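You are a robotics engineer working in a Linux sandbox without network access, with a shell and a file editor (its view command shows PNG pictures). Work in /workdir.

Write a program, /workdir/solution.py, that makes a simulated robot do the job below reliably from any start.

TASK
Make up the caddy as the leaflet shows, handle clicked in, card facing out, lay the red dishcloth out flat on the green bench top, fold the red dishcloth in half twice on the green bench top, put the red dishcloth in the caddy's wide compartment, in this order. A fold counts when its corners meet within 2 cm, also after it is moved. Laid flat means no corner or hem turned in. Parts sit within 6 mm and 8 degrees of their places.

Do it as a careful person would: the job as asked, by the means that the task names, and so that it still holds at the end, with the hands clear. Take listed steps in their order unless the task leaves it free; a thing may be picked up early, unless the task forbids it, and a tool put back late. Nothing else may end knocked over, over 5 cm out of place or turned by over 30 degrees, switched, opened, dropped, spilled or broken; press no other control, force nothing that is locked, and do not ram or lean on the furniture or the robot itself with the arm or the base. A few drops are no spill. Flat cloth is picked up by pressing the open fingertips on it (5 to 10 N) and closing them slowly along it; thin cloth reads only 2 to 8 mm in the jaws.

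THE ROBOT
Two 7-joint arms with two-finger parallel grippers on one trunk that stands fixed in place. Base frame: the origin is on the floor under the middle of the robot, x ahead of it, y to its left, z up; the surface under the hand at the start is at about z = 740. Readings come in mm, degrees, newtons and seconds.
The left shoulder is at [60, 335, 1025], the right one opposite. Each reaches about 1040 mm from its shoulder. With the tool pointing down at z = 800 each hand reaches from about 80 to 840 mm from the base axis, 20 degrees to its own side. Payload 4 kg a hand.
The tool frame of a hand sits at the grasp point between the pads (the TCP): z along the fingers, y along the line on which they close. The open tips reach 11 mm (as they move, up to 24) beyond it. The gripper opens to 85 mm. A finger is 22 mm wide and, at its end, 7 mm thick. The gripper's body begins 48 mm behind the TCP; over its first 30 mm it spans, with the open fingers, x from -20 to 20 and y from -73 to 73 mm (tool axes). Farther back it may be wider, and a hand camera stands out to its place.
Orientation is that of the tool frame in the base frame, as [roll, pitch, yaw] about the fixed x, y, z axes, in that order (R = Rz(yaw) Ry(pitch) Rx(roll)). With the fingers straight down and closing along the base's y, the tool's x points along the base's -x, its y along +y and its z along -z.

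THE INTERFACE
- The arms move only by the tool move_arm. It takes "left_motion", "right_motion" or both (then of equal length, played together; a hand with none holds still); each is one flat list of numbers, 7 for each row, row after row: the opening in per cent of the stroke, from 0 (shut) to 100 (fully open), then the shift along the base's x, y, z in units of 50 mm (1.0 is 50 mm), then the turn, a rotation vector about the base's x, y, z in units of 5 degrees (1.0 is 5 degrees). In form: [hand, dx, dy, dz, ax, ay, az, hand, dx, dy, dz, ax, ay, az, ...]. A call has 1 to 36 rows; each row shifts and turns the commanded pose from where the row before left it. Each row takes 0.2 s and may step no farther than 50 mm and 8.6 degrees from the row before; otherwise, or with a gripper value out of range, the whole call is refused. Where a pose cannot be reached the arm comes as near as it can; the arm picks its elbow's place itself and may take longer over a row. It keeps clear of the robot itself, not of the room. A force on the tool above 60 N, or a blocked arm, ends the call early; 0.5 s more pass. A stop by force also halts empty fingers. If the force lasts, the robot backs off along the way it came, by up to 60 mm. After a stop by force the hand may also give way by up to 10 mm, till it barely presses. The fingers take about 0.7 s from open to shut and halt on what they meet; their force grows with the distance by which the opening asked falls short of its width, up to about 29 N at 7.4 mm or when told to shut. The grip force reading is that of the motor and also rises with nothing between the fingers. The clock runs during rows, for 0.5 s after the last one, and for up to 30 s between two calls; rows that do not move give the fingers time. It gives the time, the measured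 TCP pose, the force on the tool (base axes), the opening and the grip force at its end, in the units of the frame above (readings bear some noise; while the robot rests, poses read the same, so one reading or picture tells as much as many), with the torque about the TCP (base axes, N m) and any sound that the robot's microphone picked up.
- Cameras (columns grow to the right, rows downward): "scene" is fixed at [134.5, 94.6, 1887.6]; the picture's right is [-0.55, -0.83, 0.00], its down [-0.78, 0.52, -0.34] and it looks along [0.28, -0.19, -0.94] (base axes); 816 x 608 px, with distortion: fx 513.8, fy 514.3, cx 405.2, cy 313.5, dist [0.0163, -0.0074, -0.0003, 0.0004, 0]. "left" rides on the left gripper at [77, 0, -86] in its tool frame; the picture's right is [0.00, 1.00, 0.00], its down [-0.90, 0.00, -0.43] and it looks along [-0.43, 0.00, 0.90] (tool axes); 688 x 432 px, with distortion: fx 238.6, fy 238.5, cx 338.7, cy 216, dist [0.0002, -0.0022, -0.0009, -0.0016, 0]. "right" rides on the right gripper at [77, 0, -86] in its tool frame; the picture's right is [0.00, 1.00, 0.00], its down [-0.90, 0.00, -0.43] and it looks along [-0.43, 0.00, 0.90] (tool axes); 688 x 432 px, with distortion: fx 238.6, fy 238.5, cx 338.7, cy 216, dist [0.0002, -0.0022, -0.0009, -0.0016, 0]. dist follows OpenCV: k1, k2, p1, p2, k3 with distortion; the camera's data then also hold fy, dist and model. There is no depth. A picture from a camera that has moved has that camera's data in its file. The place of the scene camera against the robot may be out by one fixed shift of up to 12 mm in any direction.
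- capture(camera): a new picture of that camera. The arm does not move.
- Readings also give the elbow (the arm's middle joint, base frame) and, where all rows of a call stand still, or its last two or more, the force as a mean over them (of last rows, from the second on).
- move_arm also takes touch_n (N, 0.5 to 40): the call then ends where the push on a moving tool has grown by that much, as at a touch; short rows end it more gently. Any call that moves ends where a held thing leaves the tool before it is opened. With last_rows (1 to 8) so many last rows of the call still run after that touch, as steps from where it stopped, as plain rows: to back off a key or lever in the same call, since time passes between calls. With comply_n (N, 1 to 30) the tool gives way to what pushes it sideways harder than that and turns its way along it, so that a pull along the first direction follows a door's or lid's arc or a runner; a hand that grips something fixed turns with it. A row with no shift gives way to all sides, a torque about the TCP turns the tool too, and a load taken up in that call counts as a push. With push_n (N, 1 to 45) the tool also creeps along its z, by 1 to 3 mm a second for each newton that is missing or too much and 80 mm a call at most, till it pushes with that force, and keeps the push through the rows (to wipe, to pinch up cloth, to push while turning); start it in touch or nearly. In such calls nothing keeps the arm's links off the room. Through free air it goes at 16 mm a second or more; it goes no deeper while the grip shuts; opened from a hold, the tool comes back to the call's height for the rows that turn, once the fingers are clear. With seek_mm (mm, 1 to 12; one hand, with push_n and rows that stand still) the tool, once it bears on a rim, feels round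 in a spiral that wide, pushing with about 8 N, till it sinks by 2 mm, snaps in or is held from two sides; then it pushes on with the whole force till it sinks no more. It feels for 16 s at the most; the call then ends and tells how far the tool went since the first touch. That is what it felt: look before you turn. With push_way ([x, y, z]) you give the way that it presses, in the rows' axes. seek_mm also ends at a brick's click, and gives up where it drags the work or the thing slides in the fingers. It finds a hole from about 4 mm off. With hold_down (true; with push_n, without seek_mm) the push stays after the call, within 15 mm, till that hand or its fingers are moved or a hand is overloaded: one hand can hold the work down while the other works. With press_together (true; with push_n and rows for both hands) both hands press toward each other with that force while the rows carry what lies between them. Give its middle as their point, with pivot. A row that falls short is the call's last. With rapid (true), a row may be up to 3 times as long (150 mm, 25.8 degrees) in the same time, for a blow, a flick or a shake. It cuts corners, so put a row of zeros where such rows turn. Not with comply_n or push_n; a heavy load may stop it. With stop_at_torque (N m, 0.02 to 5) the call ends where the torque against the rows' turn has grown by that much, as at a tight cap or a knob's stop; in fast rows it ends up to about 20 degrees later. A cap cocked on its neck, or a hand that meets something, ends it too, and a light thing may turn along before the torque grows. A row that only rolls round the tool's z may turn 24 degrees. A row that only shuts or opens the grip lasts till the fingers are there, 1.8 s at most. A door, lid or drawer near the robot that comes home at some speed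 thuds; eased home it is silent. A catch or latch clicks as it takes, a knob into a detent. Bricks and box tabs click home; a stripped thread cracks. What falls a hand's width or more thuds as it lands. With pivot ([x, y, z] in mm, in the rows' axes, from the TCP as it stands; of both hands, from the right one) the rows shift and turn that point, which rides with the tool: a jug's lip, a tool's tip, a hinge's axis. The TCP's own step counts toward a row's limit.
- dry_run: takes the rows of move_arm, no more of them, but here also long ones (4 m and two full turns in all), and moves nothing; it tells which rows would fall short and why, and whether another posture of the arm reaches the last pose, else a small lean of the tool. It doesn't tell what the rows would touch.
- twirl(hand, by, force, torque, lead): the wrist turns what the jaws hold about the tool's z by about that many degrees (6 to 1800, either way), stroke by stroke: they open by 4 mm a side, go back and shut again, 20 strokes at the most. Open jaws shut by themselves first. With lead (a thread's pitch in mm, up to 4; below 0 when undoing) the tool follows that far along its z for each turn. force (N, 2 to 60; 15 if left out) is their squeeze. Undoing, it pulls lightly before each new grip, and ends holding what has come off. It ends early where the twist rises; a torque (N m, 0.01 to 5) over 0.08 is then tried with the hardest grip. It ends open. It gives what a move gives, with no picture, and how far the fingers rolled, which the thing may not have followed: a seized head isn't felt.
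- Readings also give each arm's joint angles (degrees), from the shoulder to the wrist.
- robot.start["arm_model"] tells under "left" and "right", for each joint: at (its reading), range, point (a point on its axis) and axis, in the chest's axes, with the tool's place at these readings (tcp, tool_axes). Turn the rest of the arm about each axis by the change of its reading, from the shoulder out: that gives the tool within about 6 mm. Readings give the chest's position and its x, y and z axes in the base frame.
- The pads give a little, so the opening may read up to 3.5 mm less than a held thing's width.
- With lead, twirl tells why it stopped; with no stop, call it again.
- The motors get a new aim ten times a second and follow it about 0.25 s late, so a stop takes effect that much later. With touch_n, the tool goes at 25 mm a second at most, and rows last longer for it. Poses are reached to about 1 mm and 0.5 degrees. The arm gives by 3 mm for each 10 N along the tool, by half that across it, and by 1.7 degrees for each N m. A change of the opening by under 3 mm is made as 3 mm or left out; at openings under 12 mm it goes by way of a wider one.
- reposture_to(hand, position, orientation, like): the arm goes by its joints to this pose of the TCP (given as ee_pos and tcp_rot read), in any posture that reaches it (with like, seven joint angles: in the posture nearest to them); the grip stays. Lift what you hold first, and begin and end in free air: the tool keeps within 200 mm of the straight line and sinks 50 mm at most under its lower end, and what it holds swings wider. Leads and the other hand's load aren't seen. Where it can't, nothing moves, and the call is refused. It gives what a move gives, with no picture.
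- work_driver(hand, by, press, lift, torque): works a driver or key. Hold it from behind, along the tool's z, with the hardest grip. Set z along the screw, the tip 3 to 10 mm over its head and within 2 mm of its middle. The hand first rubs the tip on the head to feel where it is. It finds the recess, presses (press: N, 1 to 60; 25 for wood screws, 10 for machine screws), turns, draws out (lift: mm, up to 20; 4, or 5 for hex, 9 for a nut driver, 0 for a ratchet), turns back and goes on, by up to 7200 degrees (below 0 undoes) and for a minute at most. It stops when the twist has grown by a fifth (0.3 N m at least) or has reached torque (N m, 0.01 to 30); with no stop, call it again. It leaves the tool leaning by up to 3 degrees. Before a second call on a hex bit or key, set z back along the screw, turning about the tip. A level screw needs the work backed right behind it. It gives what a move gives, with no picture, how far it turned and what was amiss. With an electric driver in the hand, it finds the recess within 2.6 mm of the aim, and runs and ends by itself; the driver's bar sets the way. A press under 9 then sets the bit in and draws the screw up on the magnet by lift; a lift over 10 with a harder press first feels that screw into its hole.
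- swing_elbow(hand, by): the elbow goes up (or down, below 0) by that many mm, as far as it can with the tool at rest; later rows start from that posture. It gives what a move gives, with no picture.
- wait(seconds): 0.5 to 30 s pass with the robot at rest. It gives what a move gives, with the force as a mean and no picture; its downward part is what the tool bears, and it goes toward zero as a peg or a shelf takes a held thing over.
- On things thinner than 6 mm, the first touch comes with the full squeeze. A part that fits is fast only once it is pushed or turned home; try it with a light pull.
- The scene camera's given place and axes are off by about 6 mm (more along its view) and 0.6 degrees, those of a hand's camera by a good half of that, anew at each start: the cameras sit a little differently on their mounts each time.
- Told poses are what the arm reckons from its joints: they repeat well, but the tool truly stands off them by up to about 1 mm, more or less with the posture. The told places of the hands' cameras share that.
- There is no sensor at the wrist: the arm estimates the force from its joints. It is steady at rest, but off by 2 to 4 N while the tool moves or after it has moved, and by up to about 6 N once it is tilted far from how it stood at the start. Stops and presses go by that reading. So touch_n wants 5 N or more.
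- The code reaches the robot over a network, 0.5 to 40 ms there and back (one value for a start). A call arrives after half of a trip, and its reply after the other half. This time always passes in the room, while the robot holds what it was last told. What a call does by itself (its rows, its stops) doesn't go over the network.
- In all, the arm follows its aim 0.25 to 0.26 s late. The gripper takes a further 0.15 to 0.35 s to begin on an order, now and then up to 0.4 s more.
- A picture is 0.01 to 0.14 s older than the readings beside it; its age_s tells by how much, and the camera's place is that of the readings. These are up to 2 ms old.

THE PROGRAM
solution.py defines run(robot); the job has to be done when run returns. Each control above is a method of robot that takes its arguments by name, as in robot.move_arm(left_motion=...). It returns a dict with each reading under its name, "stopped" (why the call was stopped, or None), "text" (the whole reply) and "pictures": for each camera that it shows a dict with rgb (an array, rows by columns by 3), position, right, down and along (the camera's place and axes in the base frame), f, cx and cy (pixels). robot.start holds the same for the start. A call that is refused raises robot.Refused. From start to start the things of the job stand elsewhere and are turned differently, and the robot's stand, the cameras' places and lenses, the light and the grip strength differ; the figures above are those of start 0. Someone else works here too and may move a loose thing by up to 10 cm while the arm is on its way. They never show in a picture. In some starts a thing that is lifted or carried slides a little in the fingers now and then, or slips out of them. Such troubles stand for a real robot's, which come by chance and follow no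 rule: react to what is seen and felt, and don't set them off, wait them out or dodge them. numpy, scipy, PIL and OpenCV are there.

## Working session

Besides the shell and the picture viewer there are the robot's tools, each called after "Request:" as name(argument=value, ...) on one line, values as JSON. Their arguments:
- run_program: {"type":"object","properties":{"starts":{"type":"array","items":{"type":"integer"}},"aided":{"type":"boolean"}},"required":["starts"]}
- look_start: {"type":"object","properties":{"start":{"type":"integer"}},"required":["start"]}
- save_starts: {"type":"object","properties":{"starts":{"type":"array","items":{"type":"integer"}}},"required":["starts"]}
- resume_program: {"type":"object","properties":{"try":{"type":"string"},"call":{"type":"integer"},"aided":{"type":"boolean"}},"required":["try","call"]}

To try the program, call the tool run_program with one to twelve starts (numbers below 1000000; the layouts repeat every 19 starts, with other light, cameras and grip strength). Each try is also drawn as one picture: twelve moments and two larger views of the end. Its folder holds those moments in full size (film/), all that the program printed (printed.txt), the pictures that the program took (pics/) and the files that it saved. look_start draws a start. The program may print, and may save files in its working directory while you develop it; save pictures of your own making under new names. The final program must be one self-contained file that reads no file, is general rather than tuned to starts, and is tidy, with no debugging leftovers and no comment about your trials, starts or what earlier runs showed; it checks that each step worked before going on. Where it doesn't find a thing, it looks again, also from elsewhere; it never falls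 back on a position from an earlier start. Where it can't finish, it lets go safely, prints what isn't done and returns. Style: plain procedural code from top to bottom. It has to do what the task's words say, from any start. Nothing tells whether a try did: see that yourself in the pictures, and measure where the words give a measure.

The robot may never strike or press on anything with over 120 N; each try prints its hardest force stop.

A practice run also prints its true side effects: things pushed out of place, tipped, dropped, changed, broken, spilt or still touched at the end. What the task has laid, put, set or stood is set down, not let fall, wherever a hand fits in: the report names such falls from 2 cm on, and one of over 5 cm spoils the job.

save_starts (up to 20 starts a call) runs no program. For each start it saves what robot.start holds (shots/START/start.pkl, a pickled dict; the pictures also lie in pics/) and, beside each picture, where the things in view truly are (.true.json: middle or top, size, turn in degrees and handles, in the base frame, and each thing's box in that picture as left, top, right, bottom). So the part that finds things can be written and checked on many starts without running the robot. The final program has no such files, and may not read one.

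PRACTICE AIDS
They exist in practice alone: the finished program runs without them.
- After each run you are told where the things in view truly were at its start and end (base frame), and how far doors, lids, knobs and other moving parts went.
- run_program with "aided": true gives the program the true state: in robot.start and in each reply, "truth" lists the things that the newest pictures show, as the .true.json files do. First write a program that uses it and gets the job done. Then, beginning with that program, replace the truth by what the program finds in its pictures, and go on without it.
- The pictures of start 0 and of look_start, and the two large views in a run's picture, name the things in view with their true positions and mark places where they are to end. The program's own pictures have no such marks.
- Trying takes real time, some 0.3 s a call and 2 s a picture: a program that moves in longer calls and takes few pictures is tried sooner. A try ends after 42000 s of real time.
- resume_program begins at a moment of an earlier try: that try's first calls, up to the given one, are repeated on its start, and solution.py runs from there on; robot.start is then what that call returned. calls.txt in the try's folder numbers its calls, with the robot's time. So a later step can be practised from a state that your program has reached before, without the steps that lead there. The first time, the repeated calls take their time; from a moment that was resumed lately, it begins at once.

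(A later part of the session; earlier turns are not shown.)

Request:
run_program(starts=[55,56,57,58,59,60,61,62,63,64,65,66], aided=true)

```text
start 55: the program ran to its end; ended at 576 s after 302 calls; force stops 0; side effects: none; picture: runs/044_start55/film.png
truly, at the start (base frame, mm): teal caddy middle [468.0, -230.0, 760.0], turned 26.0 degrees; white caddy insert middle [454.0, 393.0, 771.0], turned 6.0 degrees; dish gel bottle middle [347.0, 455.0, 810.0], turned -84.0 degrees; scouring powder tub middle [354.0, 383.0, 796.0], turned -84.0 degrees; pot brush middle [361.0, 311.0, 790.0], turned -84.0 degrees; combo price card middle [282.0, 426.0, 773.0], turned -84.0 degrees; green scouring pad middle [293.0, 315.0, 771.0], turned -84.0 degrees; teal caddy handle middle [518.0, 399.0, 811.0], turned 6.0 degrees; red dishcloth middle [444.0, 137.0, 759.0], its own corners [[398.0, 201.0, 741.0], [389.0, 75.0, 761.0], [433.0, 73.0, 778.0], [538.0, 185.0, 741.0]], 29% lying open; green bench top top [620.0, 65.0, 740.0], turned 90.0 degrees; caddy's wide compartment top [518.0, -219.0, 744.0], turned 26.0 degrees; caddy leaflet middle [812.0, 9.0, 873.0], turned -80.0 degrees; caddy parts tray middle [404.0, 388.0, 755.0], turned -84.0 degrees; yellow t-shirt middle [748.0, 460.0, 772.0], its own corners (two of the hem, then the upper outer ends) [[669.0, 455.0, 741.0], [741.0, 463.0, 741.0], [797.0, 361.0, 741.0], [693.0, 537.0, 741.0]], the middle of its top edge [832.0, 437.0, 745.0], 20% lying open
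truly, at the end (base frame, mm): teal caddy middle [384.0, -273.0, 760.0], turned -180.0 degrees; white caddy insert middle [495.0, -262.0, 769.0], turned -180.0 degrees; dish gel bottle middle [502.0, -198.0, 808.0], turned 180.0 degrees; scouring powder tub middle [501.0, -262.0, 794.0], turned -178.0 degrees; pot brush middle [503.0, -324.0, 788.0], turned -179.0 degrees; combo price card middle [334.0, -152.0, 779.0], turned -180.0 degrees; green scouring pad middle [335.0, -381.0, 777.0], turned -179.0 degrees; teal caddy handle middle [442.0, -261.0, 809.0], turned -180.0 degrees; red dishcloth middle [330.0, -267.0, 749.0], its own corners [[270.0, -342.0, 753.0], [263.0, -336.0, 745.0], [262.0, -337.0, 749.0], [263.0, -338.0, 754.0]], 26% lying open; green bench top top [620.0, 65.0, 740.0], turned 90.0 degrees; caddy's wide compartment top [334.0, -262.0, 744.0], turned -180.0 degrees; caddy parts tray middle [406.0, 388.0, 755.0], turned -85.0 degrees; yellow t-shirt middle [748.0, 460.0, 772.0], its own corners (two of the hem, then the upper outer ends) [[669.0, 455.0, 741.0], [741.0, 463.0, 741.0], [797.0, 361.0, 741.0], [693.0, 537.0, 741.0]], the middle of its top edge [832.0, 437.0, 745.0], 20% lying open

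start 56: the program ran to its end; ended at 841 s after 417 calls; force stops 0; side effects: none; picture: runs/044_start56/film.png
truly, at the start (base frame, mm): teal caddy middle [441.0, -238.0, 760.0], turned -124.0 degrees; white caddy insert middle [454.0, 391.0, 771.0], turned -1.0 degrees; dish gel bottle middle [355.0, 465.0, 810.0], turned -91.0 degrees; scouring powder tub middle [354.0, 393.0, 796.0], turned -91.0 degrees; pot brush middle [352.0, 321.0, 790.0], turned -91.0 degrees; combo price card middle [287.0, 445.0, 773.0], turned -91.0 degrees; green scouring pad middle [284.0, 333.0, 771.0], turned -91.0 degrees; teal caddy handle middle [519.0, 390.0, 811.0], turned -1.0 degrees; red dishcloth middle [473.0, 18.0, 755.0], its own corners [[418.0, 80.0, 741.0], [413.0, -44.0, 778.0], [559.0, -108.0, 741.0], [544.0, 72.0, 741.0]], 38% lying open; green bench top top [620.0, 65.0, 740.0], turned 90.0 degrees; caddy's wide compartment top [404.0, -273.0, 744.0], turned -124.0 degrees; caddy leaflet middle [777.0, 26.0, 873.0], turned -85.0 degrees; caddy parts tray middle [404.0, 392.0, 755.0], turned -91.0 degrees
truly, at the end (base frame, mm): teal caddy middle [388.0, -269.0, 760.0], turned 180.0 degrees; white caddy insert middle [494.0, -257.0, 769.0], turned -180.0 degrees; dish gel bottle middle [500.0, -192.0, 808.0], turned 180.0 degrees; scouring powder tub middle [501.0, -256.0, 794.0], turned -179.0 degrees; pot brush middle [501.0, -320.0, 788.0], turned -179.0 degrees; combo price card middle [337.0, -148.0, 779.0], turned 180.0 degrees; green scouring pad middle [339.0, -378.0, 777.0], turned -180.0 degrees; teal caddy handle middle [446.0, -258.0, 809.0], turned -180.0 degrees; red dishcloth middle [335.0, -264.0, 751.0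], its own corners [[285.0, -349.0, 750.0], [283.0, -337.0, 761.0], [280.0, -337.0, 763.0], [268.0, -334.0, 752.0]], 26% lying open; green bench top top [620.0, 65.0, 740.0], turned 90.0 degrees; caddy's wide compartment top [338.0, -258.0, 744.0], turned 180.0 degrees; caddy parts tray middle [404.0, 392.0, 755.0], turned -91.0 degrees; yellow t-shirt middle [748.0, 460.0, 772.0], its own corners (two of the hem, then the upper outer ends) [[669.0, 455.0, 741.0], [741.0, 463.0, 741.0], [797.0, 361.0, 741.0], [693.0, 537.0, 741.0]], the middle of its top edge [832.0, 437.0, 745.0], 20% lying open

start 57: the program ran to its end; ended at 136 s after 70 calls; force stops 0; side effects: none; picture: runs/044_start57/film.png
truly, at the start (base frame, mm): teal caddy middle [429.0, -233.0, 760.0], turned -129.0 degrees; white caddy insert middle [435.0, 285.0, 771.0], turned -4.0 degrees; dish gel bottle middle [341.0, 364.0, 810.0], turned -94.0 degrees; scouring powder tub middle [336.0, 293.0, 796.0], turned -94.0 degrees; pot brush middle [330.0, 221.0, 790.0], turned -94.0 degrees; combo price card middle [273.0, 348.0, 773.0], turned -94.0 degrees; green scouring pad middle [263.0, 236.0, 771.0], turned -94.0 degrees; teal caddy handle middle [500.0, 280.0, 811.0], turned -4.0 degrees; red dishcloth middle [490.0, -12.0, 760.0], its own corners [[465.0, 60.0, 741.0], [405.0, -28.0, 786.0], [488.0, -119.0, 772.0], [592.0, 7.0, 741.0]], 28% lying open; green bench top top [620.0, -35.0, 740.0], turned 90.0 degrees; caddy's wide compartment top [389.0, -264.0, 744.0], turned -129.0 degrees; caddy parts tray middle [386.0, 289.0, 755.0], turned -94.0 degrees; caddy leaflet middle [772.0, -89.0, 873.0], turned -80.0 degrees
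truly, at the end (base frame, mm): teal caddy middle [382.0, -290.0, 760.0], turned -90.0 degrees; white caddy insert middle [454.0, 276.0, 783.0], turned -2.0 degrees; dish gel bottle middle [341.0, 364.0, 810.0], turned -94.0 degrees; scouring powder tub middle [336.0, 293.0, 796.0], turned -94.0 degrees; pot brush middle [330.0, 221.0, 790.0], turned -94.0 degrees; combo price card middle [273.0, 348.0, 773.0], turned -94.0 degrees; green scouring pad middle [263.0, 236.0, 771.0], turned -94.0 degrees; teal caddy handle middle [501.0, 280.0, 811.0], turned -4.0 degrees; red dishcloth middle [489.0, -15.0, 758.0], its own corners [[465.0, 60.0, 741.0], [391.0, -68.0, 742.0], [466.0, -127.0, 741.0], [592.0, 7.0, 741.0]], 33% lying open; green bench top top [620.0, -35.0, 740.0], turned 90.0 degrees; caddy's wide compartment top [371.0, -340.0, 744.0], turned -90.0 degrees; caddy parts tray middle [386.0, 289.0, 755.0], turned -94.0 degrees; yellow t-shirt middle [748.0, 360.0, 772.0], its own corners (two of the hem, then the upper outer ends) [[669.0, 355.0, 741.0], [741.0, 363.0, 741.0], [797.0, 261.0, 741.0], [693.0, 437.0, 741.0]], the middle of its top edge [832.0, 337.0, 745.0], 20% lying open; caddy leaflet middle [772.0, -89.0, 873.0], turned -80.0 degrees

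start 58: the program ran to its end; ended at 1439 s after 701 calls; force stops 0; side effects: none; picture: runs/044_start58/film.png
truly, at the start (base frame, mm): teal caddy middle [415.0, -329.0, 760.0], turned -100.0 degrees; white caddy insert middle [430.0, 270.0, 771.0], turned 0.0 degrees; dish gel bottle middle [329.0, 342.0, 810.0], turned -90.0 degrees; scouring powder tub middle [330.0, 270.0, 796.0], turned -90.0 degrees; pot brush middle [330.0, 198.0, 790.0], turned -90.0 degrees; combo price card middle [262.0, 320.0, 773.0], turned -90.0 degrees; green scouring pad middle [262.0, 208.0, 771.0], turned -90.0 degrees; teal caddy handle middle [495.0, 271.0, 811.0], turned 0.0 degrees; red dishcloth middle [467.0, 36.0, 757.0], its own corners [[432.0, 108.0, 742.0], [371.0, -2.0, 750.0], [437.0, -30.0, 765.0], [591.0, 84.0, 741.0]], 32% lying open; green bench top top [620.0, -35.0, 740.0], turned 90.0 degrees; caddy's wide compartment top [395.0, -377.0, 744.0], turned -100.0 degrees; caddy parts tray middle [380.0, 270.0, 755.0], turned -90.0 degrees; caddy leaflet middle [739.0, -46.0, 873.0], turned -105.0 degrees
truly, at the end (base frame, mm): teal caddy middle [393.0, -269.0, 760.0], turned 180.0 degrees; white caddy insert middle [501.0, -257.0, 769.0], turned -180.0 degrees; dish gel bottle middle [508.0, -191.0, 808.0], turned -180.0 degrees; scouring powder tub middle [508.0, -256.0, 794.0], turned 180.0 degrees; pot brush middle [508.0, -322.0, 788.0], turned 179.0 degrees; combo price card middle [341.0, -150.0, 779.0], turned 180.0 degrees; green scouring pad middle [343.0, -377.0, 777.0], turned 180.0 degrees; teal caddy handle middle [451.0, -258.0, 809.0], turned 180.0 degrees; red dishcloth middle [335.0, -257.0, 750.0],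 its own corners [[277.0, -334.0, 754.0], [269.0, -331.0, 749.0], [269.0, -330.0, 747.0], [258.0, -312.0, 747.0]], 25% lying open; green bench top top [620.0, -35.0, 740.0], turned 90.0 degrees; caddy's wide compartment top [343.0, -258.0, 744.0], turned 180.0 degrees; caddy parts tray middle [379.0, 271.0, 755.0], turned -89.0 degrees; yellow t-shirt middle [748.0, 360.0, 772.0], its own corners (two of the hem, then the upper outer ends) [[669.0, 355.0, 741.0], [741.0, 363.0, 741.0], [797.0, 261.0, 741.0], [693.0, 437.0, 741.0]], the middle of its top edge [832.0, 337.0, 745.0], 20% lying open

start 59: the program ran to its end; ended at 642 s after 319 calls; force stops 0; side effects: none; picture: runs/044_start59/film.png
truly, at the start (base frame, mm): teal caddy middle [476.0, -231.0, 760.0], turned 64.0 degrees; white caddy insert middle [504.0, 369.0, 771.0], turned -7.0 degrees; dish gel bottle middle [414.0, 452.0, 810.0], turned -97.0 degrees; scouring powder tub middle [405.0, 381.0, 796.0], turned -97.0 degrees; pot brush middle [396.0, 309.0, 790.0], turned -97.0 degrees; combo price card middle [344.0, 439.0, 773.0], turned -97.0 degrees; green scouring pad middle [330.0, 327.0, 771.0], turned -97.0 degrees; teal caddy handle middle [569.0, 361.0, 811.0], turned -7.0 degrees; red dishcloth middle [535.0, 90.0, 758.0], its own corners [[517.0, 162.0, 742.0], [449.0, 34.0, 742.0], [506.0, 12.0, 761.0], [630.0, 117.0, 741.0]], 27% lying open; green bench top top [670.0, 65.0, 740.0], turned 90.0 degrees; caddy's wide compartment top [509.0, -191.0, 744.0], turned 64.0 degrees; caddy parts tray middle [455.0, 375.0, 755.0], turned -97.0 degrees; caddy leaflet middle [844.0, 75.0, 873.0], turned -96.0 degrees
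truly, at the end (base frame, mm): teal caddy middle [439.0, -273.0, 760.0], turned -180.0 degrees; white caddy insert middle [549.0, -260.0, 769.0], turned -179.0 degrees; dish gel bottle middle [555.0, -197.0, 808.0], turned 180.0 degrees; scouring powder tub middle [555.0, -260.0, 794.0], turned -179.0 degrees; pot brush middle [555.0, -325.0, 788.0], turned 180.0 degrees; combo price card middle [388.0, -152.0, 779.0], turned -180.0 degrees; green scouring pad middle [390.0, -382.0, 777.0], turned -179.0 degrees; teal caddy handle middle [497.0, -261.0, 809.0], turned -179.0 degrees; red dishcloth middle [386.0, -267.0, 749.0], its own corners [[317.0, -342.0, 748.0], [327.0, -342.0, 753.0], [323.0, -340.0, 745.0], [322.0, -339.0, 746.0]], 26% lying open; caddy's wide compartment top [389.0, -262.0, 744.0], turned -180.0 degrees; caddy parts tray middle [455.0, 375.0, 755.0], turned -97.0 degrees; yellow t-shirt middle [798.0, 460.0, 772.0], its own corners (two of the hem, then the upper outer ends) [[719.0, 455.0, 741.0], [791.0, 463.0, 741.0], [847.0, 361.0, 741.0], [743.0, 537.0, 741.0]], the middle of its top edge [882.0, 437.0, 745.0], 20% lying open

start 60: the program ran to its end; ended at 148 s after 74 calls; force stops 0; side effects: none; picture: runs/044_start60/film.png
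truly, at the start (base frame, mm): teal caddy middle [438.0, -163.0, 760.0], turned 178.0 degrees; white caddy insert middle [450.0, 404.0, 771.0], turned 3.0 degrees; dish gel bottle middle [347.0, 471.0, 810.0], turned -87.0 degrees; scouring powder tub middle [351.0, 399.0, 796.0], turned -87.0 degrees; pot brush middle [354.0, 327.0, 790.0], turned -87.0 degrees; combo price card middle [281.0, 446.0, 773.0], turned -87.0 degrees; green scouring pad middle [286.0, 334.0, 771.0], turned -87.0 degrees; teal caddy handle middle [515.0, 408.0, 811.0], turned 3.0 degrees; red dishcloth middle [417.0, 52.0, 758.0], its own corners [[378.0, 103.0, 741.0], [349.0, -29.0, 742.0], [440.0, -38.0, 787.0], [492.0, 121.0, 741.0]], 34% lying open; green bench top top [620.0, 65.0, 740.0], turned 90.0 degrees; caddy's wide compartment top [388.0, -150.0, 744.0], turned 178.0 degrees; caddy leaflet middle [773.0, 38.0, 873.0], turned -102.0 degrees; caddy parts tray middle [400.0, 402.0, 755.0], turned -87.0 degrees; yellow t-shirt middle [748.0, 460.0, 772.0], its own corners (two of the hem, then the upper outer ends) [[669.0, 455.0, 741.0], [741.0, 463.0, 741.0], [797.0, 361.0, 741.0], [693.0, 537.0, 741.0]], the middle of its top edge [832.0, 437.0, 745.0], 20% lying open
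truly, at the end (base frame, mm): teal caddy middle [382.0, -205.0, 760.0], turned -89.0 degrees; white caddy insert middle [370.0, -99.0, 788.0], turned -90.0 degrees; dish gel bottle middle [347.0, 471.0, 810.0], turned -87.0 degrees; scouring powder tub middle [351.0, 399.0, 796.0], turned -87.0 degrees; pot brush middle [354.0, 327.0, 790.0], turned -87.0 degrees; combo price card middle [281.0, 446.0, 773.0], turned -87.0 degrees; green scouring pad middle [286.0, 334.0, 771.0], turned -87.0 degrees; teal caddy handle middle [515.0, 408.0, 811.0], turned 3.0 degrees; red dishcloth middle [417.0, 52.0, 758.0], its own corners [[378.0, 103.0, 741.0], [348.0, -28.0, 745.0], [417.0, -49.0, 741.0], [492.0, 121.0, 741.0]], 34% lying open; green bench top top [620.0, 65.0, 740.0], turned 90.0 degrees; caddy's wide compartment top [371.0, -255.0, 744.0], turned -89.0 degrees; caddy parts tray middle [400.0, 402.0, 755.0], turned -87.0 degrees; yellow t-shirt middle [748.0, 460.0, 772.0], its own corners (two of the hem, then the upper outer ends) [[669.0, 455.0, 741.0], [741.0, 463.0, 741.0], [797.0, 361.0, 741.0], [693.0, 537.0, 741.0]], the middle of its top edge [832.0, 437.0, 745.0], 20% lying open; caddy leaflet middle [773.0, 38.0, 873.0], turned -102.0 degrees

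start 61: the program ran to its end; ended at 580 s after 298 calls; force stops 0; side effects: none; picture: runs/044_start61/film.png
truly, at the start (base frame, mm): teal caddy middle [465.0, -222.0, 760.0], turned -50.0 degrees; white caddy insert middle [455.0, 387.0, 771.0], turned 4.0 degrees; dish gel bottle middle [351.0, 453.0, 810.0], turned -86.0 degrees; scouring powder tub middle [355.0, 381.0, 796.0], turned -86.0 degrees; pot brush middle [360.0, 309.0, 790.0], turned -86.0 degrees; combo price card middle [285.0, 427.0, 773.0], turned -86.0 degrees; green scouring pad middle [291.0, 315.0, 771.0], turned -86.0 degrees; teal caddy handle middle [520.0, 391.0, 811.0], turned 4.0 degrees; red dishcloth middle [423.0, 44.0, 757.0], its own corners [[382.0, 91.0, 741.0], [358.0, -45.0, 747.0], [457.0, -66.0, 771.0], [514.0, 124.0, 741.0]], 34% lying open; green bench top top [620.0, 65.0, 740.0], turned 90.0 degrees; caddy's wide compartment top [488.0, -268.0, 744.0], turned -50.0 degrees; caddy parts tray middle [405.0, 384.0, 755.0], turned -86.0 degrees; caddy leaflet middle [815.0, 35.0, 873.0], turned -100.0 degrees; yellow t-shirt middle [748.0, 460.0, 772.0], its own corners (two of the hem, then the upper outer ends) [[669.0, 455.0, 741.0], [741.0, 463.0, 741.0], [797.0, 361.0, 741.0], [693.0, 537.0, 741.0]], the middle of its top edge [832.0, 437.0, 745.0], 20% lying open
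truly, at the end (base frame, mm): teal caddy middle [383.0, -271.0, 760.0], turned -179.0 degrees; white caddy insert middle [491.0, -256.0, 769.0], turned -178.0 degrees; dish gel bottle middle [496.0, -193.0, 808.0], turned -178.0 degrees; scouring powder tub middle [496.0, -256.0, 794.0], turned -178.0 degrees; pot brush middle [501.0, -320.0, 788.0], turned -177.0 degrees; combo price card middle [330.0, -152.0, 779.0], turned -179.0 degrees; green scouring pad middle [336.0, -381.0, 777.0], turned -179.0 degrees; teal caddy handle middle [440.0, -259.0, 809.0], turned -179.0 degrees; red dishcloth middle [324.0, -265.0, 749.0], its own corners [[259.0, -338.0, 745.0], [259.0, -338.0, 747.0], [261.0, -343.0, 747.0], [263.0, -340.0, 749.0]], 25% lying open; green bench top top [620.0, 65.0, 740.0], turned 90.0 degrees; caddy's wide compartment top [332.0, -260.0, 744.0], turned -179.0 degrees; caddy parts tray middle [406.0, 384.0, 755.0], turned -87.0 degrees; yellow t-shirt middle [748.0, 460.0, 772.0], its own corners (two of the hem, then the upper outer ends) [[669.0, 455.0, 741.0], [741.0, 463.0, 741.0], [797.0, 361.0, 741.0], [693.0, 537.0, 741.0]], the middle of its top edge [832.0, 437.0, 745.0], 20% lying open

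start 62: the program ran to its end; ended at 1252 s after 609 calls; force stops 0; side effects: none; picture: runs/044_start62/film.png
truly, at the start (base frame, mm): teal caddy middle [413.0, -153.0, 760.0], turned 89.0 degrees; white caddy insert middle [446.0, 411.0, 771.0], turned 11.0 degrees; dish gel bottle middle [334.0, 462.0, 810.0], turned -79.0 degrees; scouring powder tub middle [347.0, 392.0, 796.0], turned -79.0 degrees; pot brush middle [361.0, 321.0, 790.0], turned -79.0 degrees; combo price card middle [272.0, 428.0, 773.0], turned -79.0 degrees; green scouring pad middle [293.0, 318.0, 771.0], turned -79.0 degrees; teal caddy handle middle [509.0, 423.0, 811.0], turned 11.0 degrees; red dishcloth middle [446.0, 72.0, 761.0], its own corners [[406.0, 126.0, 741.0], [374.0, 4.0, 766.0], [418.0, -4.0, 782.0], [532.0, 109.0, 741.0]], 28% lying open; green bench top top [620.0, 65.0, 740.0], turned 90.0 degrees; caddy's wide compartment top [426.0, -103.0, 744.0], turned 89.0 degrees; caddy leaflet middle [743.0, 17.0, 873.0], turned -107.0 degrees; caddy parts tray middle [396.0, 401.0, 755.0], turned -79.0 degrees
truly, at the end (base frame, mm): teal caddy middle [391.0, -396.0, 760.0], turned -2.0 degrees; white caddy insert middle [282.0, -404.0, 769.0], turned -2.0 degrees; dish gel bottle middle [273.0, -466.0, 808.0], turned -1.0 degrees; scouring powder tub middle [275.0, -402.0, 794.0], turned -1.0 degrees; pot brush middle [278.0, -340.0, 788.0], turned -1.0 degrees; combo price card middle [438.0, -518.0, 779.0], turned -2.0 degrees; green scouring pad middle [445.0, -290.0, 777.0], turned -1.0 degrees; teal caddy handle middle [333.0, -406.0, 809.0], turned -2.0 degrees; red dishcloth middle [426.0, 3.0, 742.0], its own corners [[282.0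, 154.0, 741.0], [315.0, -103.0, 760.0], [570.0, -146.0, 741.0], [574.0, 146.0, 741.0]], 98% lying open; green bench top top [620.0, 65.0, 740.0], turned 90.0 degrees; caddy's wide compartment top [441.0, -408.0, 744.0], turned -2.0 degrees; caddy parts tray middle [397.0, 401.0, 755.0], turned -79.0 degrees; yellow t-shirt middle [748.0, 460.0, 772.0], its own corners (two of the hem, then the upper outer ends) [[669.0, 455.0, 741.0], [741.0, 463.0, 741.0], [797.0, 361.0, 741.0], [693.0, 537.0, 741.0]], the middle of its top edge [832.0, 437.0, 745.0], 20% lying open; caddy leaflet middle [753.0, 15.0, 873.0], turned -105.0 degrees

start 63: the program ran to its end; ended at 1927 s after 929 calls; force stops 0; side effects: none; picture: runs/044_start63/film.png
truly, at the start (base frame, mm): teal caddy middle [437.0, -378.0, 760.0], turned -128.0 degrees; white caddy insert middle [452.0, 388.0, 771.0], turned -4.0 degrees; dish gel bottle middle [357.0, 467.0, 810.0], turned -94.0 degrees; scouring powder tub middle [352.0, 395.0, 796.0], turned -94.0 degrees; pot brush middle [347.0, 323.0, 790.0], turned -94.0 degrees; combo price card middle [289.0, 450.0, 773.0], turned -94.0 degrees; green scouring pad middle [280.0, 338.0, 771.0], turned -94.0 degrees; teal caddy handle middle [517.0, 383.0, 811.0], turned -4.0 degrees; red dishcloth middle [434.0, 63.0, 759.0], its own corners [[385.0, 143.0, 741.0], [371.0, 28.0, 756.0], [403.0, -5.0, 752.0], [533.0, 85.0, 741.0]], 27% lying open; green bench top top [620.0, 65.0, 740.0], turned 90.0 degrees; caddy's wide compartment top [397.0, -410.0, 744.0], turned -128.0 degrees; caddy leaflet middle [694.0, 124.0, 873.0], turned -89.0 degrees; caddy parts tray middle [402.0, 391.0, 755.0], turned -94.0 degrees
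truly, at the end (base frame, mm): teal caddy middle [385.0, -267.0, 760.0], turned 180.0 degrees; white caddy insert middle [493.0, -255.0, 769.0], turned -180.0 degrees; dish gel bottle middle [500.0, -189.0, 808.0], turned -180.0 degrees; scouring powder tub middle [500.0, -257.0, 794.0], turned 177.0 degrees; pot brush middle [500.0, -320.0, 788.0], turned -180.0 degrees; combo price card middle [335.0, -146.0, 779.0], turned 180.0 degrees; green scouring pad middle [335.0, -375.0, 777.0], turned 180.0 degrees; teal caddy handle middle [443.0, -255.0, 809.0], turned 180.0 degrees; red dishcloth middle [325.0, -256.0, 751.0], its own corners [[271.0, -341.0, 750.0], [269.0, -337.0, 745.0], [267.0, -333.0, 753.0], [241.0, -287.0, 745.0]], 25% lying open; green bench top top [620.0, 65.0, 740.0], turned 90.0 degrees; caddy's wide compartment top [335.0, -255.0, 744.0], turned 180.0 degrees; caddy parts tray middle [403.0, 391.0, 755.0], turned -94.0 degrees; caddy leaflet middle [706.0, 125.0, 873.0], turned -90.0 degrees; yellow t-shirt middle [748.0, 460.0, 772.0], its own corners (two of the hem, then the upper outer ends) [[669.0, 455.0, 741.0], [741.0, 463.0, 741.0], [797.0, 361.0, 741.0], [693.0, 537.0, 741.0]], the middle of its top edge [832.0, 437.0, 745.0], 20% lying open

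start 64: the program ran to its end; ended at 1812 s after 867 calls; force stops 0; side effects: none; picture: runs/044_start64/film.png
truly, at the start (base frame, mm): teal caddy middle [451.0, -239.0, 760.0], turned -149.0 degrees; white caddy insert middle [462.0, 368.0, 771.0], turned -5.0 degrees; dish gel bottle middle [369.0, 449.0, 810.0], turned -95.0 degrees; scouring powder tub middle [362.0, 378.0, 796.0], turned -95.0 degrees; pot brush middle [356.0, 306.0, 790.0], turned -95.0 degrees; combo price card middle [300.0, 434.0, 773.0], turned -95.0 degrees; green scouring pad middle [289.0, 322.0, 771.0], turned -95.0 degrees; teal caddy handle middle [527.0, 362.0, 811.0], turned -5.0 degrees; red dishcloth middle [494.0, 119.0, 759.0], its own corners [[474.0, 167.0, 741.0], [429.0, 39.0, 742.0], [464.0, 19.0, 769.0], [597.0, 169.0, 741.0]], 31% lying open; green bench top top [620.0, 65.0, 740.0], turned 90.0 degrees; caddy's wide compartment top [402.0, -255.0, 744.0], turned -149.0 degrees; caddy parts tray middle [412.0, 373.0, 755.0], turned -95.0 degrees
truly, at the end (base frame, mm): teal caddy middle [383.0, -272.0, 760.0], turned 180.0 degrees; white caddy insert middle [492.0, -261.0, 769.0], turned 180.0 degrees; dish gel bottle middle [499.0, -197.0, 808.0], turned 180.0 degrees; scouring powder tub middle [496.0, -261.0, 794.0], turned -180.0 degrees; pot brush middle [497.0, -326.0, 788.0], turned 179.0 degrees; combo price card middle [332.0, -150.0, 779.0], turned 180.0 degrees; green scouring pad middle [332.0, -379.0, 777.0], turned -180.0 degrees; teal caddy handle middle [441.0, -261.0, 809.0], turned 180.0 degrees; red dishcloth middle [326.0, -262.0, 749.0], its own corners [[270.0, -338.0, 765.0], [258.0, -330.0, 745.0],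 [260.0, -336.0, 751.0], [269.0, -334.0, 758.0]], 25% lying open; green bench top top [620.0, 65.0, 740.0], turned 90.0 degrees; caddy's wide compartment top [333.0, -260.0, 744.0], turned 180.0 degrees; caddy parts tray middle [413.0, 373.0, 755.0], turned -96.0 degrees; yellow t-shirt middle [748.0, 460.0, 772.0], its own corners (two of the hem, then the upper outer ends) [[669.0, 455.0, 741.0], [741.0, 463.0, 741.0], [797.0, 361.0, 741.0], [693.0, 537.0, 741.0]], the middle of its top edge [832.0, 437.0, 745.0], 20% lying open

start 65: the program ran to its end; ended at 142 s after 70 calls; force stops 0; side effects: none; picture: runs/044_start65/film.png
truly, at the start (base frame, mm): teal caddy middle [556.0, -203.0, 760.0], turned -19.0 degrees; white caddy insert middle [537.0, 458.0, 771.0], turned 3.0 degrees; dish gel bottle middle [434.0, 524.0, 810.0], turned -87.0 degrees; scouring powder tub middle [437.0, 452.0, 796.0], turned -87.0 degrees; pot brush middle [441.0, 381.0, 790.0], turned -87.0 degrees; combo price card middle [368.0, 499.0, 773.0], turned -87.0 degrees; green scouring pad middle [373.0, 387.0, 771.0], turned -87.0 degrees; teal caddy handle middle [602.0, 461.0, 811.0], turned 3.0 degrees; red dishcloth middle [555.0, 116.0, 757.0], its own corners [[515.0, 171.0, 741.0], [501.0, 42.0, 747.0], [553.0, 1.0, 741.0], [657.0, 165.0, 741.0]], 31% lying open; green bench top top [720.0, 115.0, 740.0], turned 90.0 degrees; caddy's wide compartment top [600.0, -230.0, 744.0], turned -19.0 degrees; caddy parts tray middle [487.0, 455.0, 755.0], turned -87.0 degrees
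truly, at the end (base frame, mm): teal caddy middle [481.0, -175.0, 760.0], turned -90.0 degrees; white caddy insert middle [558.0, 461.0, 784.0], turned 4.0 degrees; dish gel bottle middle [434.0, 524.0, 810.0], turned -87.0 degrees; scouring powder tub middle [437.0, 452.0, 796.0], turned -87.0 degrees; pot brush middle [441.0, 381.0, 790.0], turned -87.0 degrees; combo price card middle [368.0, 499.0, 773.0], turned -87.0 degrees; green scouring pad middle [373.0, 387.0, 771.0], turned -87.0 degrees; teal caddy handle middle [602.0, 462.0, 811.0], turned 3.0 degrees; red dishcloth middle [555.0, 116.0, 757.0], its own corners [[515.0, 171.0, 741.0], [501.0, 42.0, 747.0], [553.0, 1.0, 741.0], [657.0, 165.0, 741.0]], 31% lying open; caddy's wide compartment top [469.0, -225.0, 744.0], turned -90.0 degrees; caddy parts tray middle [487.0, 455.0, 755.0], turned -87.0 degrees

start 66: the program ran to its end; ended at 1141 s after 559 calls; force stops 1, the hardest at 60 N; side effects: none; picture: runs/044_start66/film.png
truly, at the start (base frame, mm): teal caddy middle [441.0, -133.0, 760.0], turned -13.0 degrees; white caddy insert middle [451.0, 359.0, 771.0], turned -5.0 degrees; dish gel bottle middle [359.0, 440.0, 810.0], turned -95.0 degrees; scouring powder tub middle [352.0, 369.0, 796.0], turned -95.0 degrees; pot brush middle [345.0, 297.0, 790.0], turned -95.0 degrees; combo price card middle [290.0, 425.0, 773.0], turned -95.0 degrees; green scouring pad middle [278.0, 313.0, 771.0], turned -95.0 degrees; teal caddy handle middle [516.0, 353.0, 811.0], turned -5.0 degrees; red dishcloth middle [466.0, 57.0, 762.0], its own corners [[437.0, 105.0, 741.0], [397.0, -25.0, 750.0], [448.0, -49.0, 786.0], [559.0, 117.0, 741.0]], 30% lying open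; green bench top top [620.0, 65.0, 740.0], turned 90.0 degrees; caddy's wide compartment top [487.0, -156.0, 744.0], turned -13.0 degrees; caddy parts tray middle [401.0, 364.0, 755.0], turned -95.0 degrees; caddy leaflet middle [800.0, 75.0, 873.0], turned -103.0 degrees; yellow t-shirt middle [748.0, 460.0, 772.0], its own corners (two of the hem, then the upper outer ends) [[669.0, 455.0, 741.0], [741.0, 463.0, 741.0], [797.0, 361.0, 741.0], [693.0, 537.0, 741.0]], the middle of its top edge [832.0, 437.0, 745.0], 20% lying open
truly, at the end (base frame, mm): teal caddy middle [384.0, -268.0, 760.0], turned -180.0 degrees; white caddy insert middle [490.0, -258.0, 769.0], turned -180.0 degrees; dish gel bottle middle [497.0, -195.0, 808.0], turned -175.0 degrees; scouring powder tub middle [497.0, -258.0, 794.0], turned 180.0 degrees; pot brush middle [496.0, -323.0, 788.0], turned 179.0 degrees; combo price card middle [332.0, -147.0, 779.0], turned -180.0 degrees; green scouring pad middle [334.0, -377.0, 777.0], turned -180.0 degrees; teal caddy handle middle [442.0, -257.0, 809.0], turned -180.0 degrees; red dishcloth middle [324.0, -259.0, 750.0], its own corners [[264.0, -337.0, 748.0], [263.0, -333.0, 746.0], [264.0, -334.0, 745.0], [267.0, -333.0, 750.0]], 24% lying open; green bench top top [620.0, 65.0, 740.0], turned 90.0 degrees; caddy's wide compartment top [334.0, -257.0, 744.0], turned -180.0 degrees; caddy parts tray middle [402.0, 364.0, 755.0], turned -96.0 degrees; yellow t-shirt middle [748.0, 460.0, 772.0], its own corners (two of the hem, then the upper outer ends) [[669.0, 455.0, 741.0], [741.0, 463.0, 741.0], [797.0, 361.0, 741.0], [693.0, 537.0, 741.0]], the middle of its top edge [832.0, 437.0, 745.0], 20% lying open
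```

```bash
cd /workdir; for s in 57 60 65; do echo "== $s"; sed -n '/===== insert/,$p' runs/044_start$s/log.txt | cut -c1-190 | head -24; done
```

```text
== 57
[41 77.9] ===== insert
[43 81.1] spot caddy [ 371.  -288.1  -90.6] 0.94 [ 0.3  1.9 -0.6]
[45 85.0] spot insert [435.1 284.8  -4.8] 0.56 [ 0.1 -0.2 -0.8]
[48 91.6] grip insert 50.1 [-0.2 -0.1 -0.3  0.1  0.2 -0. ]
[50 92.7] STOP stopped in row 3 (left hand): the held thing left the tool; the commanded pose is now the measured one
[51 95.1] SLIPPED [457.6 281.9 943.  175.2  15.2  -1.1] (array([-566. ,   83.2,   88. ]), 11, [746.0, 819.0])
[54 100.1] spot caddy [ 371.4 -288.1  -90.5] 0.88 [ 0.6  1.9 -0.5]
[56 104.6] spot insert [454.2 276.4  -1.9] 0.48 [0.2 0.4 0.1]
[58 107.2] spot insert [454.2 277.4  -2. ] 0.64 [0.2 1.4 0. ]
[60 110.9] spot insert [455.1 276.2  -1.7] 0.43 [1.1 0.2 0.3]
[62 113.5] spot insert [455.4 276.8  -2. ] 0.64 [ 1.4  0.8 -0. ]
[64 119.6] spot insert [455.1 276.4  -1.7] 0.51 [1.1 0.4 0.3]
[66 122.2] spot insert [455.5 276.6  -2.1] 0.63 [ 1.5  0.6 -0.1]
[70 135.7] Stopped, as the insert is not to be seen. Not done: making up the caddy; laying the dishcloth out flat; folding it twice; putting it in the caddy.
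[70 135.7] PARTS {'insert': (array([-566. ,   83.2,   88. ]), 11, [746.0, 819.0]), 'handle': (array([-570. ,  130.2,   86. ]), 1, [746.0, 876.0]), 'brush': (array([-511. ,  -40.8,   -4. ]), 
== 60
[41 83.4] ===== insert
[43 86.7] spot caddy [ 370.  -212.   -90.5] 0.98 [ 0.2 -0.  -0.5]
[45 90.7] spot insert [450.8 404.7   2.9] 1.00 [ 0.8  0.7 -0.1]
[48 97.4] grip insert 50.0 [-0.1 -1.4  0.6  0.2  0.2 -0.1]
[52 103.3] unmoved 64 64
[55 109.2] seat insert [-0.3  0.  11.9  0.2 -0.2  0.3] [-0.8  0.9  0.4] (array([-106.1,    1.5,   -1. ]), 18, [752.0, 828.0])
[58 112.8] home insert lean 15 (array([-106.1,    1.5,   -1. ]), 19, [749.0, 828.0])
[60 114.3] spot insert [ 372.  -100.5  -90.3] 0.25 [ 2.  -1.5 -0.3]
[62 116.3] spot insert [372.  -99.3 -90.2] 0.31 [ 2.  -0.3 -0.2]
[64 121.1] spot insert [ 371.6 -101.6  -90.2] 0.31 [ 1.6 -2.6 -0.2]
[66 127.5] spot insert [ 369.8 -101.1  -90.3] 0.32 [-0.2 -2.1 -0.3]
[68 134.7] spot insert [ 372.3 -100.4  -90.3] 0.29 [ 2.3 -1.4 -0.3]
[70 136.7] spot insert [372.1 -99.3 -90.2] 0.28 [ 2.1 -0.3 -0.2]
[74 148.2] Stopped, as the insert is not to be seen. Not done: making up the caddy; laying the dishcloth out flat; folding it twice; putting it in the caddy.
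[74 148.2] PARTS {'insert': (array([-106.1,    1.5,   -1. ]), 19, [749.0, 828.0]), 'handle': (array([-610.5,  155.4,   92. ]), 0, [746.0, 876.0]), 'brush': (array([-532.3,   -7. ,    2. ]), 
== 65
[41 79.2] ===== insert
[43 82.4] spot caddy [ 468.9 -174.5  -90. ] 1.00 [-0.3  0.5 -0. ]
[45 86.7] spot insert [537.6 458.1   3.1] 0.99 [0.6 0.1 0.1]
[48 93.1] grip insert 49.9 [-1.1  0.   0.5  0.1  0.1  0. ]
[50 94.2] STOP stopped in row 3 (left hand): the held thing left the tool; the commanded pose is now the measured one
[51 96.6] SLIPPED [560.5 459.5 942.1 183.2  14.7   1. ] (array([-636. ,   88.8,   94. ]), 14, [746.0, 821.0])
[54 102.4] spot caddy [ 469.3 -174.4  -89.9] 1.00 [0.1 0.6 0.1]
[56 106.7] spot insert [559.  461.9   3.9] 0.32 [ 1.   0.9 -0.1]
[58 108.6] spot insert [559.4 462.    3.9] 0.54 [ 1.4  1.  -0.1]
[60 113.9] spot insert [561.2 462.8   4. ] 0.43 [ 3.2  1.8 -0. ]
[62 121.0] spot insert [559.5 461.6   3.8] 0.40 [ 1.5  0.6 -0.2]
[64 128.1] spot insert [559.2 462.2   3.8] 0.35 [ 1.2  1.2 -0.2]
[66 130.0] spot insert [559.4 461.8   3.9] 0.52 [ 1.4  0.8 -0.1]
[70 142.0] Stopped, as the insert is not to be seen. Not done: making up the caddy; laying the dishcloth out flat; folding it twice; putting it in the caddy.
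[70 142.0] PARTS {'insert': (array([-636. ,   88.8,   94. ]), 14, [746.0, 821.0]), 'handle': (array([-637. ,  132.8,   93. ]), 0, [746.0, 876.0]), 'brush': (array([-556. ,  -28.2,    3. ]), 
```

```bash
cd /workdir; for s in 55 56 58 59 61 62 63 64 66; do echo "== $s"; grep -A1 "FLAT\|FOLDED" runs/044_start$s/log.txt | grep -v "^--" | paste - - | sed 's/\[[0-9]* [0-9.]*\] *cloth.* d / d /' | cut -c1-120; grep "SETBACK\|Stopped\|Done\|STOP\|SLIPPED" runs/044_start$s/log.txt | cut -c1-140; done
```

```text
== 55
[238 432.6] FLAT	 d [293, 288, 284, 290, 410, 408] open 0.97
[254 466.8] FOLDED [154. 305.] 1.07 jut 6.6	 d [297, 6, 292, 9, 297, 292] open 0.52
[270 503.4] FOLDED [154. 156.] 1.10 jut 6.5	 d [13, 3, 4, 6, 10, 7] open 0.27
[287 542.5] FOLDED [154. 156.] 1.10 jut 5.6	 d [13, 3, 4, 6, 10, 7] open 0.27
[302 576.1] FOLDED [150.8 158.2] 1.08 jut 11.4	 d [12, 4, 5, 8, 10, 9] open 0.26
[233 421.2] STOP stopped in row 3 (right hand): the held thing left the tool; the commanded pose is now the measured one
[302 576.1] Done: the caddy is made up and the folded dishcloth lies in its wide compartment.
== 56
[215 400.2] FLAT	 d [295, 289, 266, 292, 416, 391] open 0.99
[231 432.3] FOLDED [152.7 305.2] 1.07 jut 7.4	 d [297, 4, 295, 6, 300, 292] open 0.52
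[247 467.3] FOLDED [160.8 166.1] 1.12 jut 12.4	 d [17, 16, 24, 3, 27, 14] open 0.27
[353 698.8] FLAT	 d [286, 288, 292, 285, 407, 406] open 0.99
[369 729.2] FOLDED [154.5 306.5] 1.07 jut 5.6	 d [289, 6, 295, 3, 295, 289] open 0.51
[385 764.3] FOLDED [152.4 154.6] 1.07 jut 8.8	 d [14, 4, 22, 13, 15, 20] open 0.25
[402 804.0] FOLDED [151.7 154.4] 1.07 jut 8.8	 d [14, 4, 22, 13, 15, 20] open 0.25
[417 841.0] FOLDED [150.5 161.2] 1.07 jut 12.2	 d [16, 3, 16, 22, 18, 17] open 0.26
[247 467.3] SETBACK the dishcloth's corners do not meet
[417 841.0] Done: the caddy is made up and the folded dishcloth lies in its wide compartment.
== 58
[235 427.9] FLAT	 d [291, 292, 292, 292, 414, 410] open 1.0
[251 459.8] FOLDED [154. 302.] 1.06 jut 7.2	 d [295, 6, 295, 7, 301, 289] open 0.52
[267 494.4] FOLDED [164.8 162.8] 1.18 jut 22.7	 d [18, 19, 21, 3, 21, 18] open 0.28
[333 642.8] FLAT	 d [290, 295, 292, 290, 412, 412] open 1.0
[349 674.3] FOLDED [151.8 301.5] 1.05 jut 16.2	 d [24, 290, 6, 295, 291, 294] open 0.51
[365 710.1] FOLDED [166.1 157.6] 1.14 jut 17.3	 d [95, 105, 18, 28, 13, 120] open 0.28
[521 1046.5] FLAT	 d [289, 295, 288, 289, 412, 408] open 1.0
[537 1076.8] FOLDED [153.5 304.1] 1.07 jut 3.8	 d [292, 4, 296, 8, 294, 294] open 0.53
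[553 1111.3] FOLDED [187.2 153.5] 1.15 jut 2.2	 d [7, 68, 8, 79, 71, 76] open 0.27
[637 1300.5] FLAT	 d [290, 291, 290, 288, 408, 411] open 1.0
[653 1330.0] FOLDED [155.1 301.5] 1.07 jut 5.2	 d [6, 297, 8, 289, 293, 293] open 0.53
[669 1366.1] FOLDED [153.9 154. ] 1.08 jut 4.5	 d [5, 4, 4, 8, 4, 7] open 0.27
[686 1405.0] FOLDED [153. 155.] 1.08 jut 4.7	 d [5, 4, 4, 8, 4, 7] open 0.27
[701 1438.5] FOLDED [154. 161.] 1.07 jut 12.6	 d [9, 2, 21, 29, 11, 22] open 0.25
[267 494.4] SETBACK the dishcloth's corners do not meet
[365 710.1] SETBACK the dishcloth's corners do not meet
[553 1111.3] SETBACK the dishcloth's corners do not meet
[701 1438.5] Done: the caddy is made up and the folded dishcloth lies in its wide compartment.
== 59
[255 503.4] FLAT	 d [292, 295, 294, 293, 415, 414] open 0.98
[271 534.3] FOLDED [153.9 302. ] 1.06 jut 7.4	 d [7, 296, 1, 297, 298, 295] open 0.51
[287 569.4] FOLDED [154.5 155.1] 1.09 jut 5.2	 d [9, 12, 3, 9, 11, 9] open 0.26
[304 607.6] FOLDED [155. 155.] 1.09 jut 6.2	 d [9, 12, 3, 9, 11, 9] open 0.26
[319 641.6] FOLDED [151.8 155.5] 1.08 jut 11.4	 d [11, 9, 1, 6, 7, 9] open 0.26
[319 641.6] Done: the caddy is made up and the folded dishcloth lies in its wide compartment.
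== 61
[234 437.2] FLAT	 d [294, 291, 291, 297, 418, 410] open 0.99
[250 469.4] FOLDED [153.8 303.1] 1.07 jut 5.6	 d [5, 295, 4, 298, 300, 293] open 0.52
[266 505.6] FOLDED [154.4 155.3] 1.11 jut 8.0	 d [3, 3, 5, 7, 5, 4] open 0.27
[283 545.3] FOLDED [154. 155.] 1.10 jut 8.0	 d [3, 3, 5, 7, 5, 4] open 0.27
[298 580.2] FOLDED [148. 157.] 1.05 jut 7.8	 d [2, 5, 4, 6, 5, 4] open 0.25
[210 385.0] STOP stopped in row 4 (right hand): the held thing left the tool; the commanded pose is now the measured one
[298 580.2] Done: the caddy is made up and the folded dishcloth lies in its wide compartment.
== 62
[271 512.6] FLAT	 d [292, 293, 290, 293, 417, 408] open 0.98
[287 544.8] FOLDED [154.6 304.9] 1.08 jut 8.0	 d [294, 8, 295, 4, 299, 290] open 0.52
[303 581.0] FOLDED [164. 158.] 1.15 jut 15.3	 d [6, 19, 24, 3, 22, 6] open 0.28
[303 581.0] SETBACK the dishcloth's corners do not meet
[418 835.6] STOP stopped in row 3 (right hand): the held thing left the tool; the commanded pose is now the measured one
[609 1251.5] Stopped, as the dishcloth does not come to lie flat. Not done: laying the dishcloth out flat; folding it twice; putting it in t
== 63
[247 471.1] FLAT	 d [293, 293, 292, 293, 418, 409] open 1.0
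[263 502.4] FOLDED [153.6 304.3] 1.08 jut 6.1	 d [295, 6, 297, 5, 301, 291] open 0.52
[284 544.2] FOLDED [160.1 160.5] 1.13 jut 12.4	 d [10, 7, 13, 11, 9, 17] open 0.27
[301 581.8] FOLDED [160.2 159.6] 1.13 jut 13.3	 d [10, 7, 13, 11, 9, 17] open 0.27
[316 613.9] FOLDED [155.7 172.9] 1.12 jut 27.1	 d [21, 17, 8, 13, 14, 24] open 0.26
[517 1041.8] FLAT	 d [292, 289, 292, 293, 413, 410] open 1.0
[533 1071.7] FOLDED [154.4 305.2] 1.08 jut 5.6	 d [295, 3, 293, 4, 296, 292] open 0.52
[549 1107.2] FOLDED [165.4 159.6] 1.15 jut 7.5	 d [26, 4, 5, 23, 28, 5] open 0.28
[617 1256.5] FLAT	 d [293, 294, 293, 293, 417, 412] open 1.0
[633 1286.7] FOLDED [153.7 304. ] 1.07 jut 7.4	 d [296, 1, 295, 3, 297, 294] open 0.52
[654 1329.4] FOLDED [188.5 174.3] 1.25 jut 0.0	 d [32, 72, 18, 86, 103, 54] open 0.3
[732 1498.0] FLAT	 d [282, 288, 290, 291, 411, 402] open 0.99
[748 1529.7] FOLDED [152. 309.] 1.08 jut 4.3	 d [285, 23, 294, 18, 299, 280] open 0.52
[764 1564.1] FOLDED [161.  153.7] 1.13 jut 19.3	 d [24, 27, 10, 4, 11, 24] open 0.26
[852 1758.3] FLAT	 d [293, 289, 292, 279, 416, 399] open 0.98
[868 1789.0] FOLDED [153.1 300.1] 1.04 jut 5.6	 d [4, 290, 62, 237, 289, 237] open 0.49
[889 1833.8] FOLDED [165. 166.] 1.13 jut 8.3	 d [3, 12, 40, 42, 10, 40] open 0.27
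[906 1874.2] FOLDED [163.2 165.9] 1.13 jut 7.4	 d [3, 12, 40, 42, 10, 40] open 0.27
[921 1908.6] FOLDED [152.3 172.2] 1.07 jut 14.1	 d [6, 9, 53, 61, 9, 57] open 0.25
[269 510.8] STOP stopped in row 3 (right hand): the held thing left the tool; the commanded pose is now the measured one
[316 613.9] SETBACK the dishcloth's corners do not meet
[360 697.8] STOP stopped in row 2 (left hand): the held thing left the tool; the commanded pose is now the measured one
[549 1107.2] SETBACK the dishcloth's corners do not meet
[639 1295.7] STOP stopped in row 3 (left hand): the held thing left the tool; the commanded pose is now the measured one
[654 1329.4] SETBACK the dishcloth's corners do not meet
[710 1446.0] STOP stopped in row 3 (right hand): the held thing left the tool; the commanded pose is now the measured one
[764 1564.1] SETBACK the dishcloth's corners do not meet
[874 1796.7] STOP stopped in row 3 (right hand): the held thing left the tool; the commanded pose is now the measured one
[921 1908.6] SETBACK the dishcloth's corners do not meet
[929 1927.0] Stopped, as the dishcloth does not stay folded. Not done: putting it in the caddy.
== 64
[341 661.7] FLAT	 d [295, 292, 294, 288, 419, 407] open 0.99
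[357 691.6] FOLDED [155.8 304.2] 1.08 jut 6.5	 d [6, 295, 10, 290, 300, 285] open 0.52
[373 726.9] FOLDED [177.5 161.2] 1.17 jut 30.0	 d [3, 43, 42, 8, 45, 6] open 0.28
[441 881.0] FLAT	 d [296, 289, 278, 283, 415, 393] open 0.99
[457 912.3] FOLDED [156.8 299.7] 1.07 jut 30.3	 d [6, 295, 49, 276, 289, 283] open 0.52
[515 1042.5] FLAT	 d [285, 290, 292, 289, 415, 403] open 0.98
[531 1073.4] FOLDED [153.5 304.9] 1.08 jut 7.3	 d [293, 7, 292, 7, 299, 286] open 0.52
[547 1109.0] FOLDED [169. 162.] 1.18 jut 21.6	 d [29, 5, 9, 26, 32, 5] open 0.29
[655 1340.1] FLAT	 d [278, 274, 280, 276, 414, 368] open 0.99
[671 1372.6] FOLDED [153. 303.] 1.07 jut 19.9	 d [18, 278, 39, 273, 291, 260] open 0.5
[803 1666.3] FLAT	 d [287, 279, 289, 284, 413, 392] open 1.0
[819 1700.0] FOLDED [153.8 304.1] 1.08 jut 6.6	 d [287, 21, 293, 7, 295, 285] open 0.51
[835 1737.7] FOLDED [153.7 153.9] 1.09 jut 3.8	 d [16, 7, 6, 7, 11, 11] open 0.26
[852 1778.5] FOLDED [152.4 153.9] 1.09 jut 3.8	 d [16, 7, 6, 7, 11, 11] open 0.26
[867 1812.4] FOLDED [148.3 156.8] 1.06 jut 7.5	 d [24, 8, 11, 8, 17, 17] open 0.25
[373 726.9] SETBACK the dishcloth's corners do not meet
[457 912.3] SETBACK the dishcloth's corners do not meet
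[547 1109.0] SETBACK the dishcloth's corners do not meet
[671 1372.6] SETBACK the dishcloth's corners do not meet
[867 1812.4] Done: the caddy is made up and the folded dishcloth lies in its wide compartment.
== 66
[270 509.7] FLAT	 d [295, 294, 287, 294, 419, 408] open 0.99
[286 541.5] FOLDED [154.8 302.4] 1.07 jut 6.1	 d [295, 4, 295, 4, 299, 291] open 0.52
[302 578.1] FOLDED [165.  165.8] 1.19 jut 23.0	 d [17, 21, 20, 6, 17, 19] open 0.28
[370 729.9] FLAT	 d [294, 291, 290, 296, 418, 409] open 1.0
[386 761.0] FOLDED [154.6 305. ] 1.08 jut 10.1	 d [6, 296, 5, 297, 300, 293] open 0.52
[402 796.7] FOLDED [167.1 170.1] 1.20 jut 28.3	 d [23, 15, 16, 26, 39, 9] open 0.28
[493 1002.6] FLAT	 d [291, 295, 290, 291, 415, 410] open 0.98
[509 1032.6] FOLDED [155. 302.] 1.07 jut 7.4	 d [295, 3, 293, 4, 296, 292] open 0.52
[525 1068.1] FOLDED [153.4 153.6] 1.06 jut 7.8	 d [4, 5, 8, 7, 6, 4] open 0.26
[544 1107.9] FOLDED [152.4 154. ] 1.06 jut 6.9	 d [4, 5, 8, 7, 6, 4] open 0.26
[559 1140.8] FOLDED [143.6 158.1] 1.02 jut 6.6	 d [4, 1, 5, 5, 4, 5] open 0.24
[229 414.6] STOP stopped in row 3 (right hand): the held thing left the tool; the commanded pose is now the measured one
[302 578.1] SETBACK the dishcloth's corners do not meet
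[402 796.7] SETBACK the dishcloth's corners do not meet
[421 836.4] STOP stopped in row 9 (right hand): the held thing left the tool; the commanded pose is now the measured one
[422 840.5] SETBACK the right hand lost its hold
[431 858.2] STOP stopped in row 19 (right hand): the force on the tool passed its limit at 60 N (the readings are from after th
[559 1140.8] Done: the caddy is made up and the folded dishcloth lies in its wide compartment.
```

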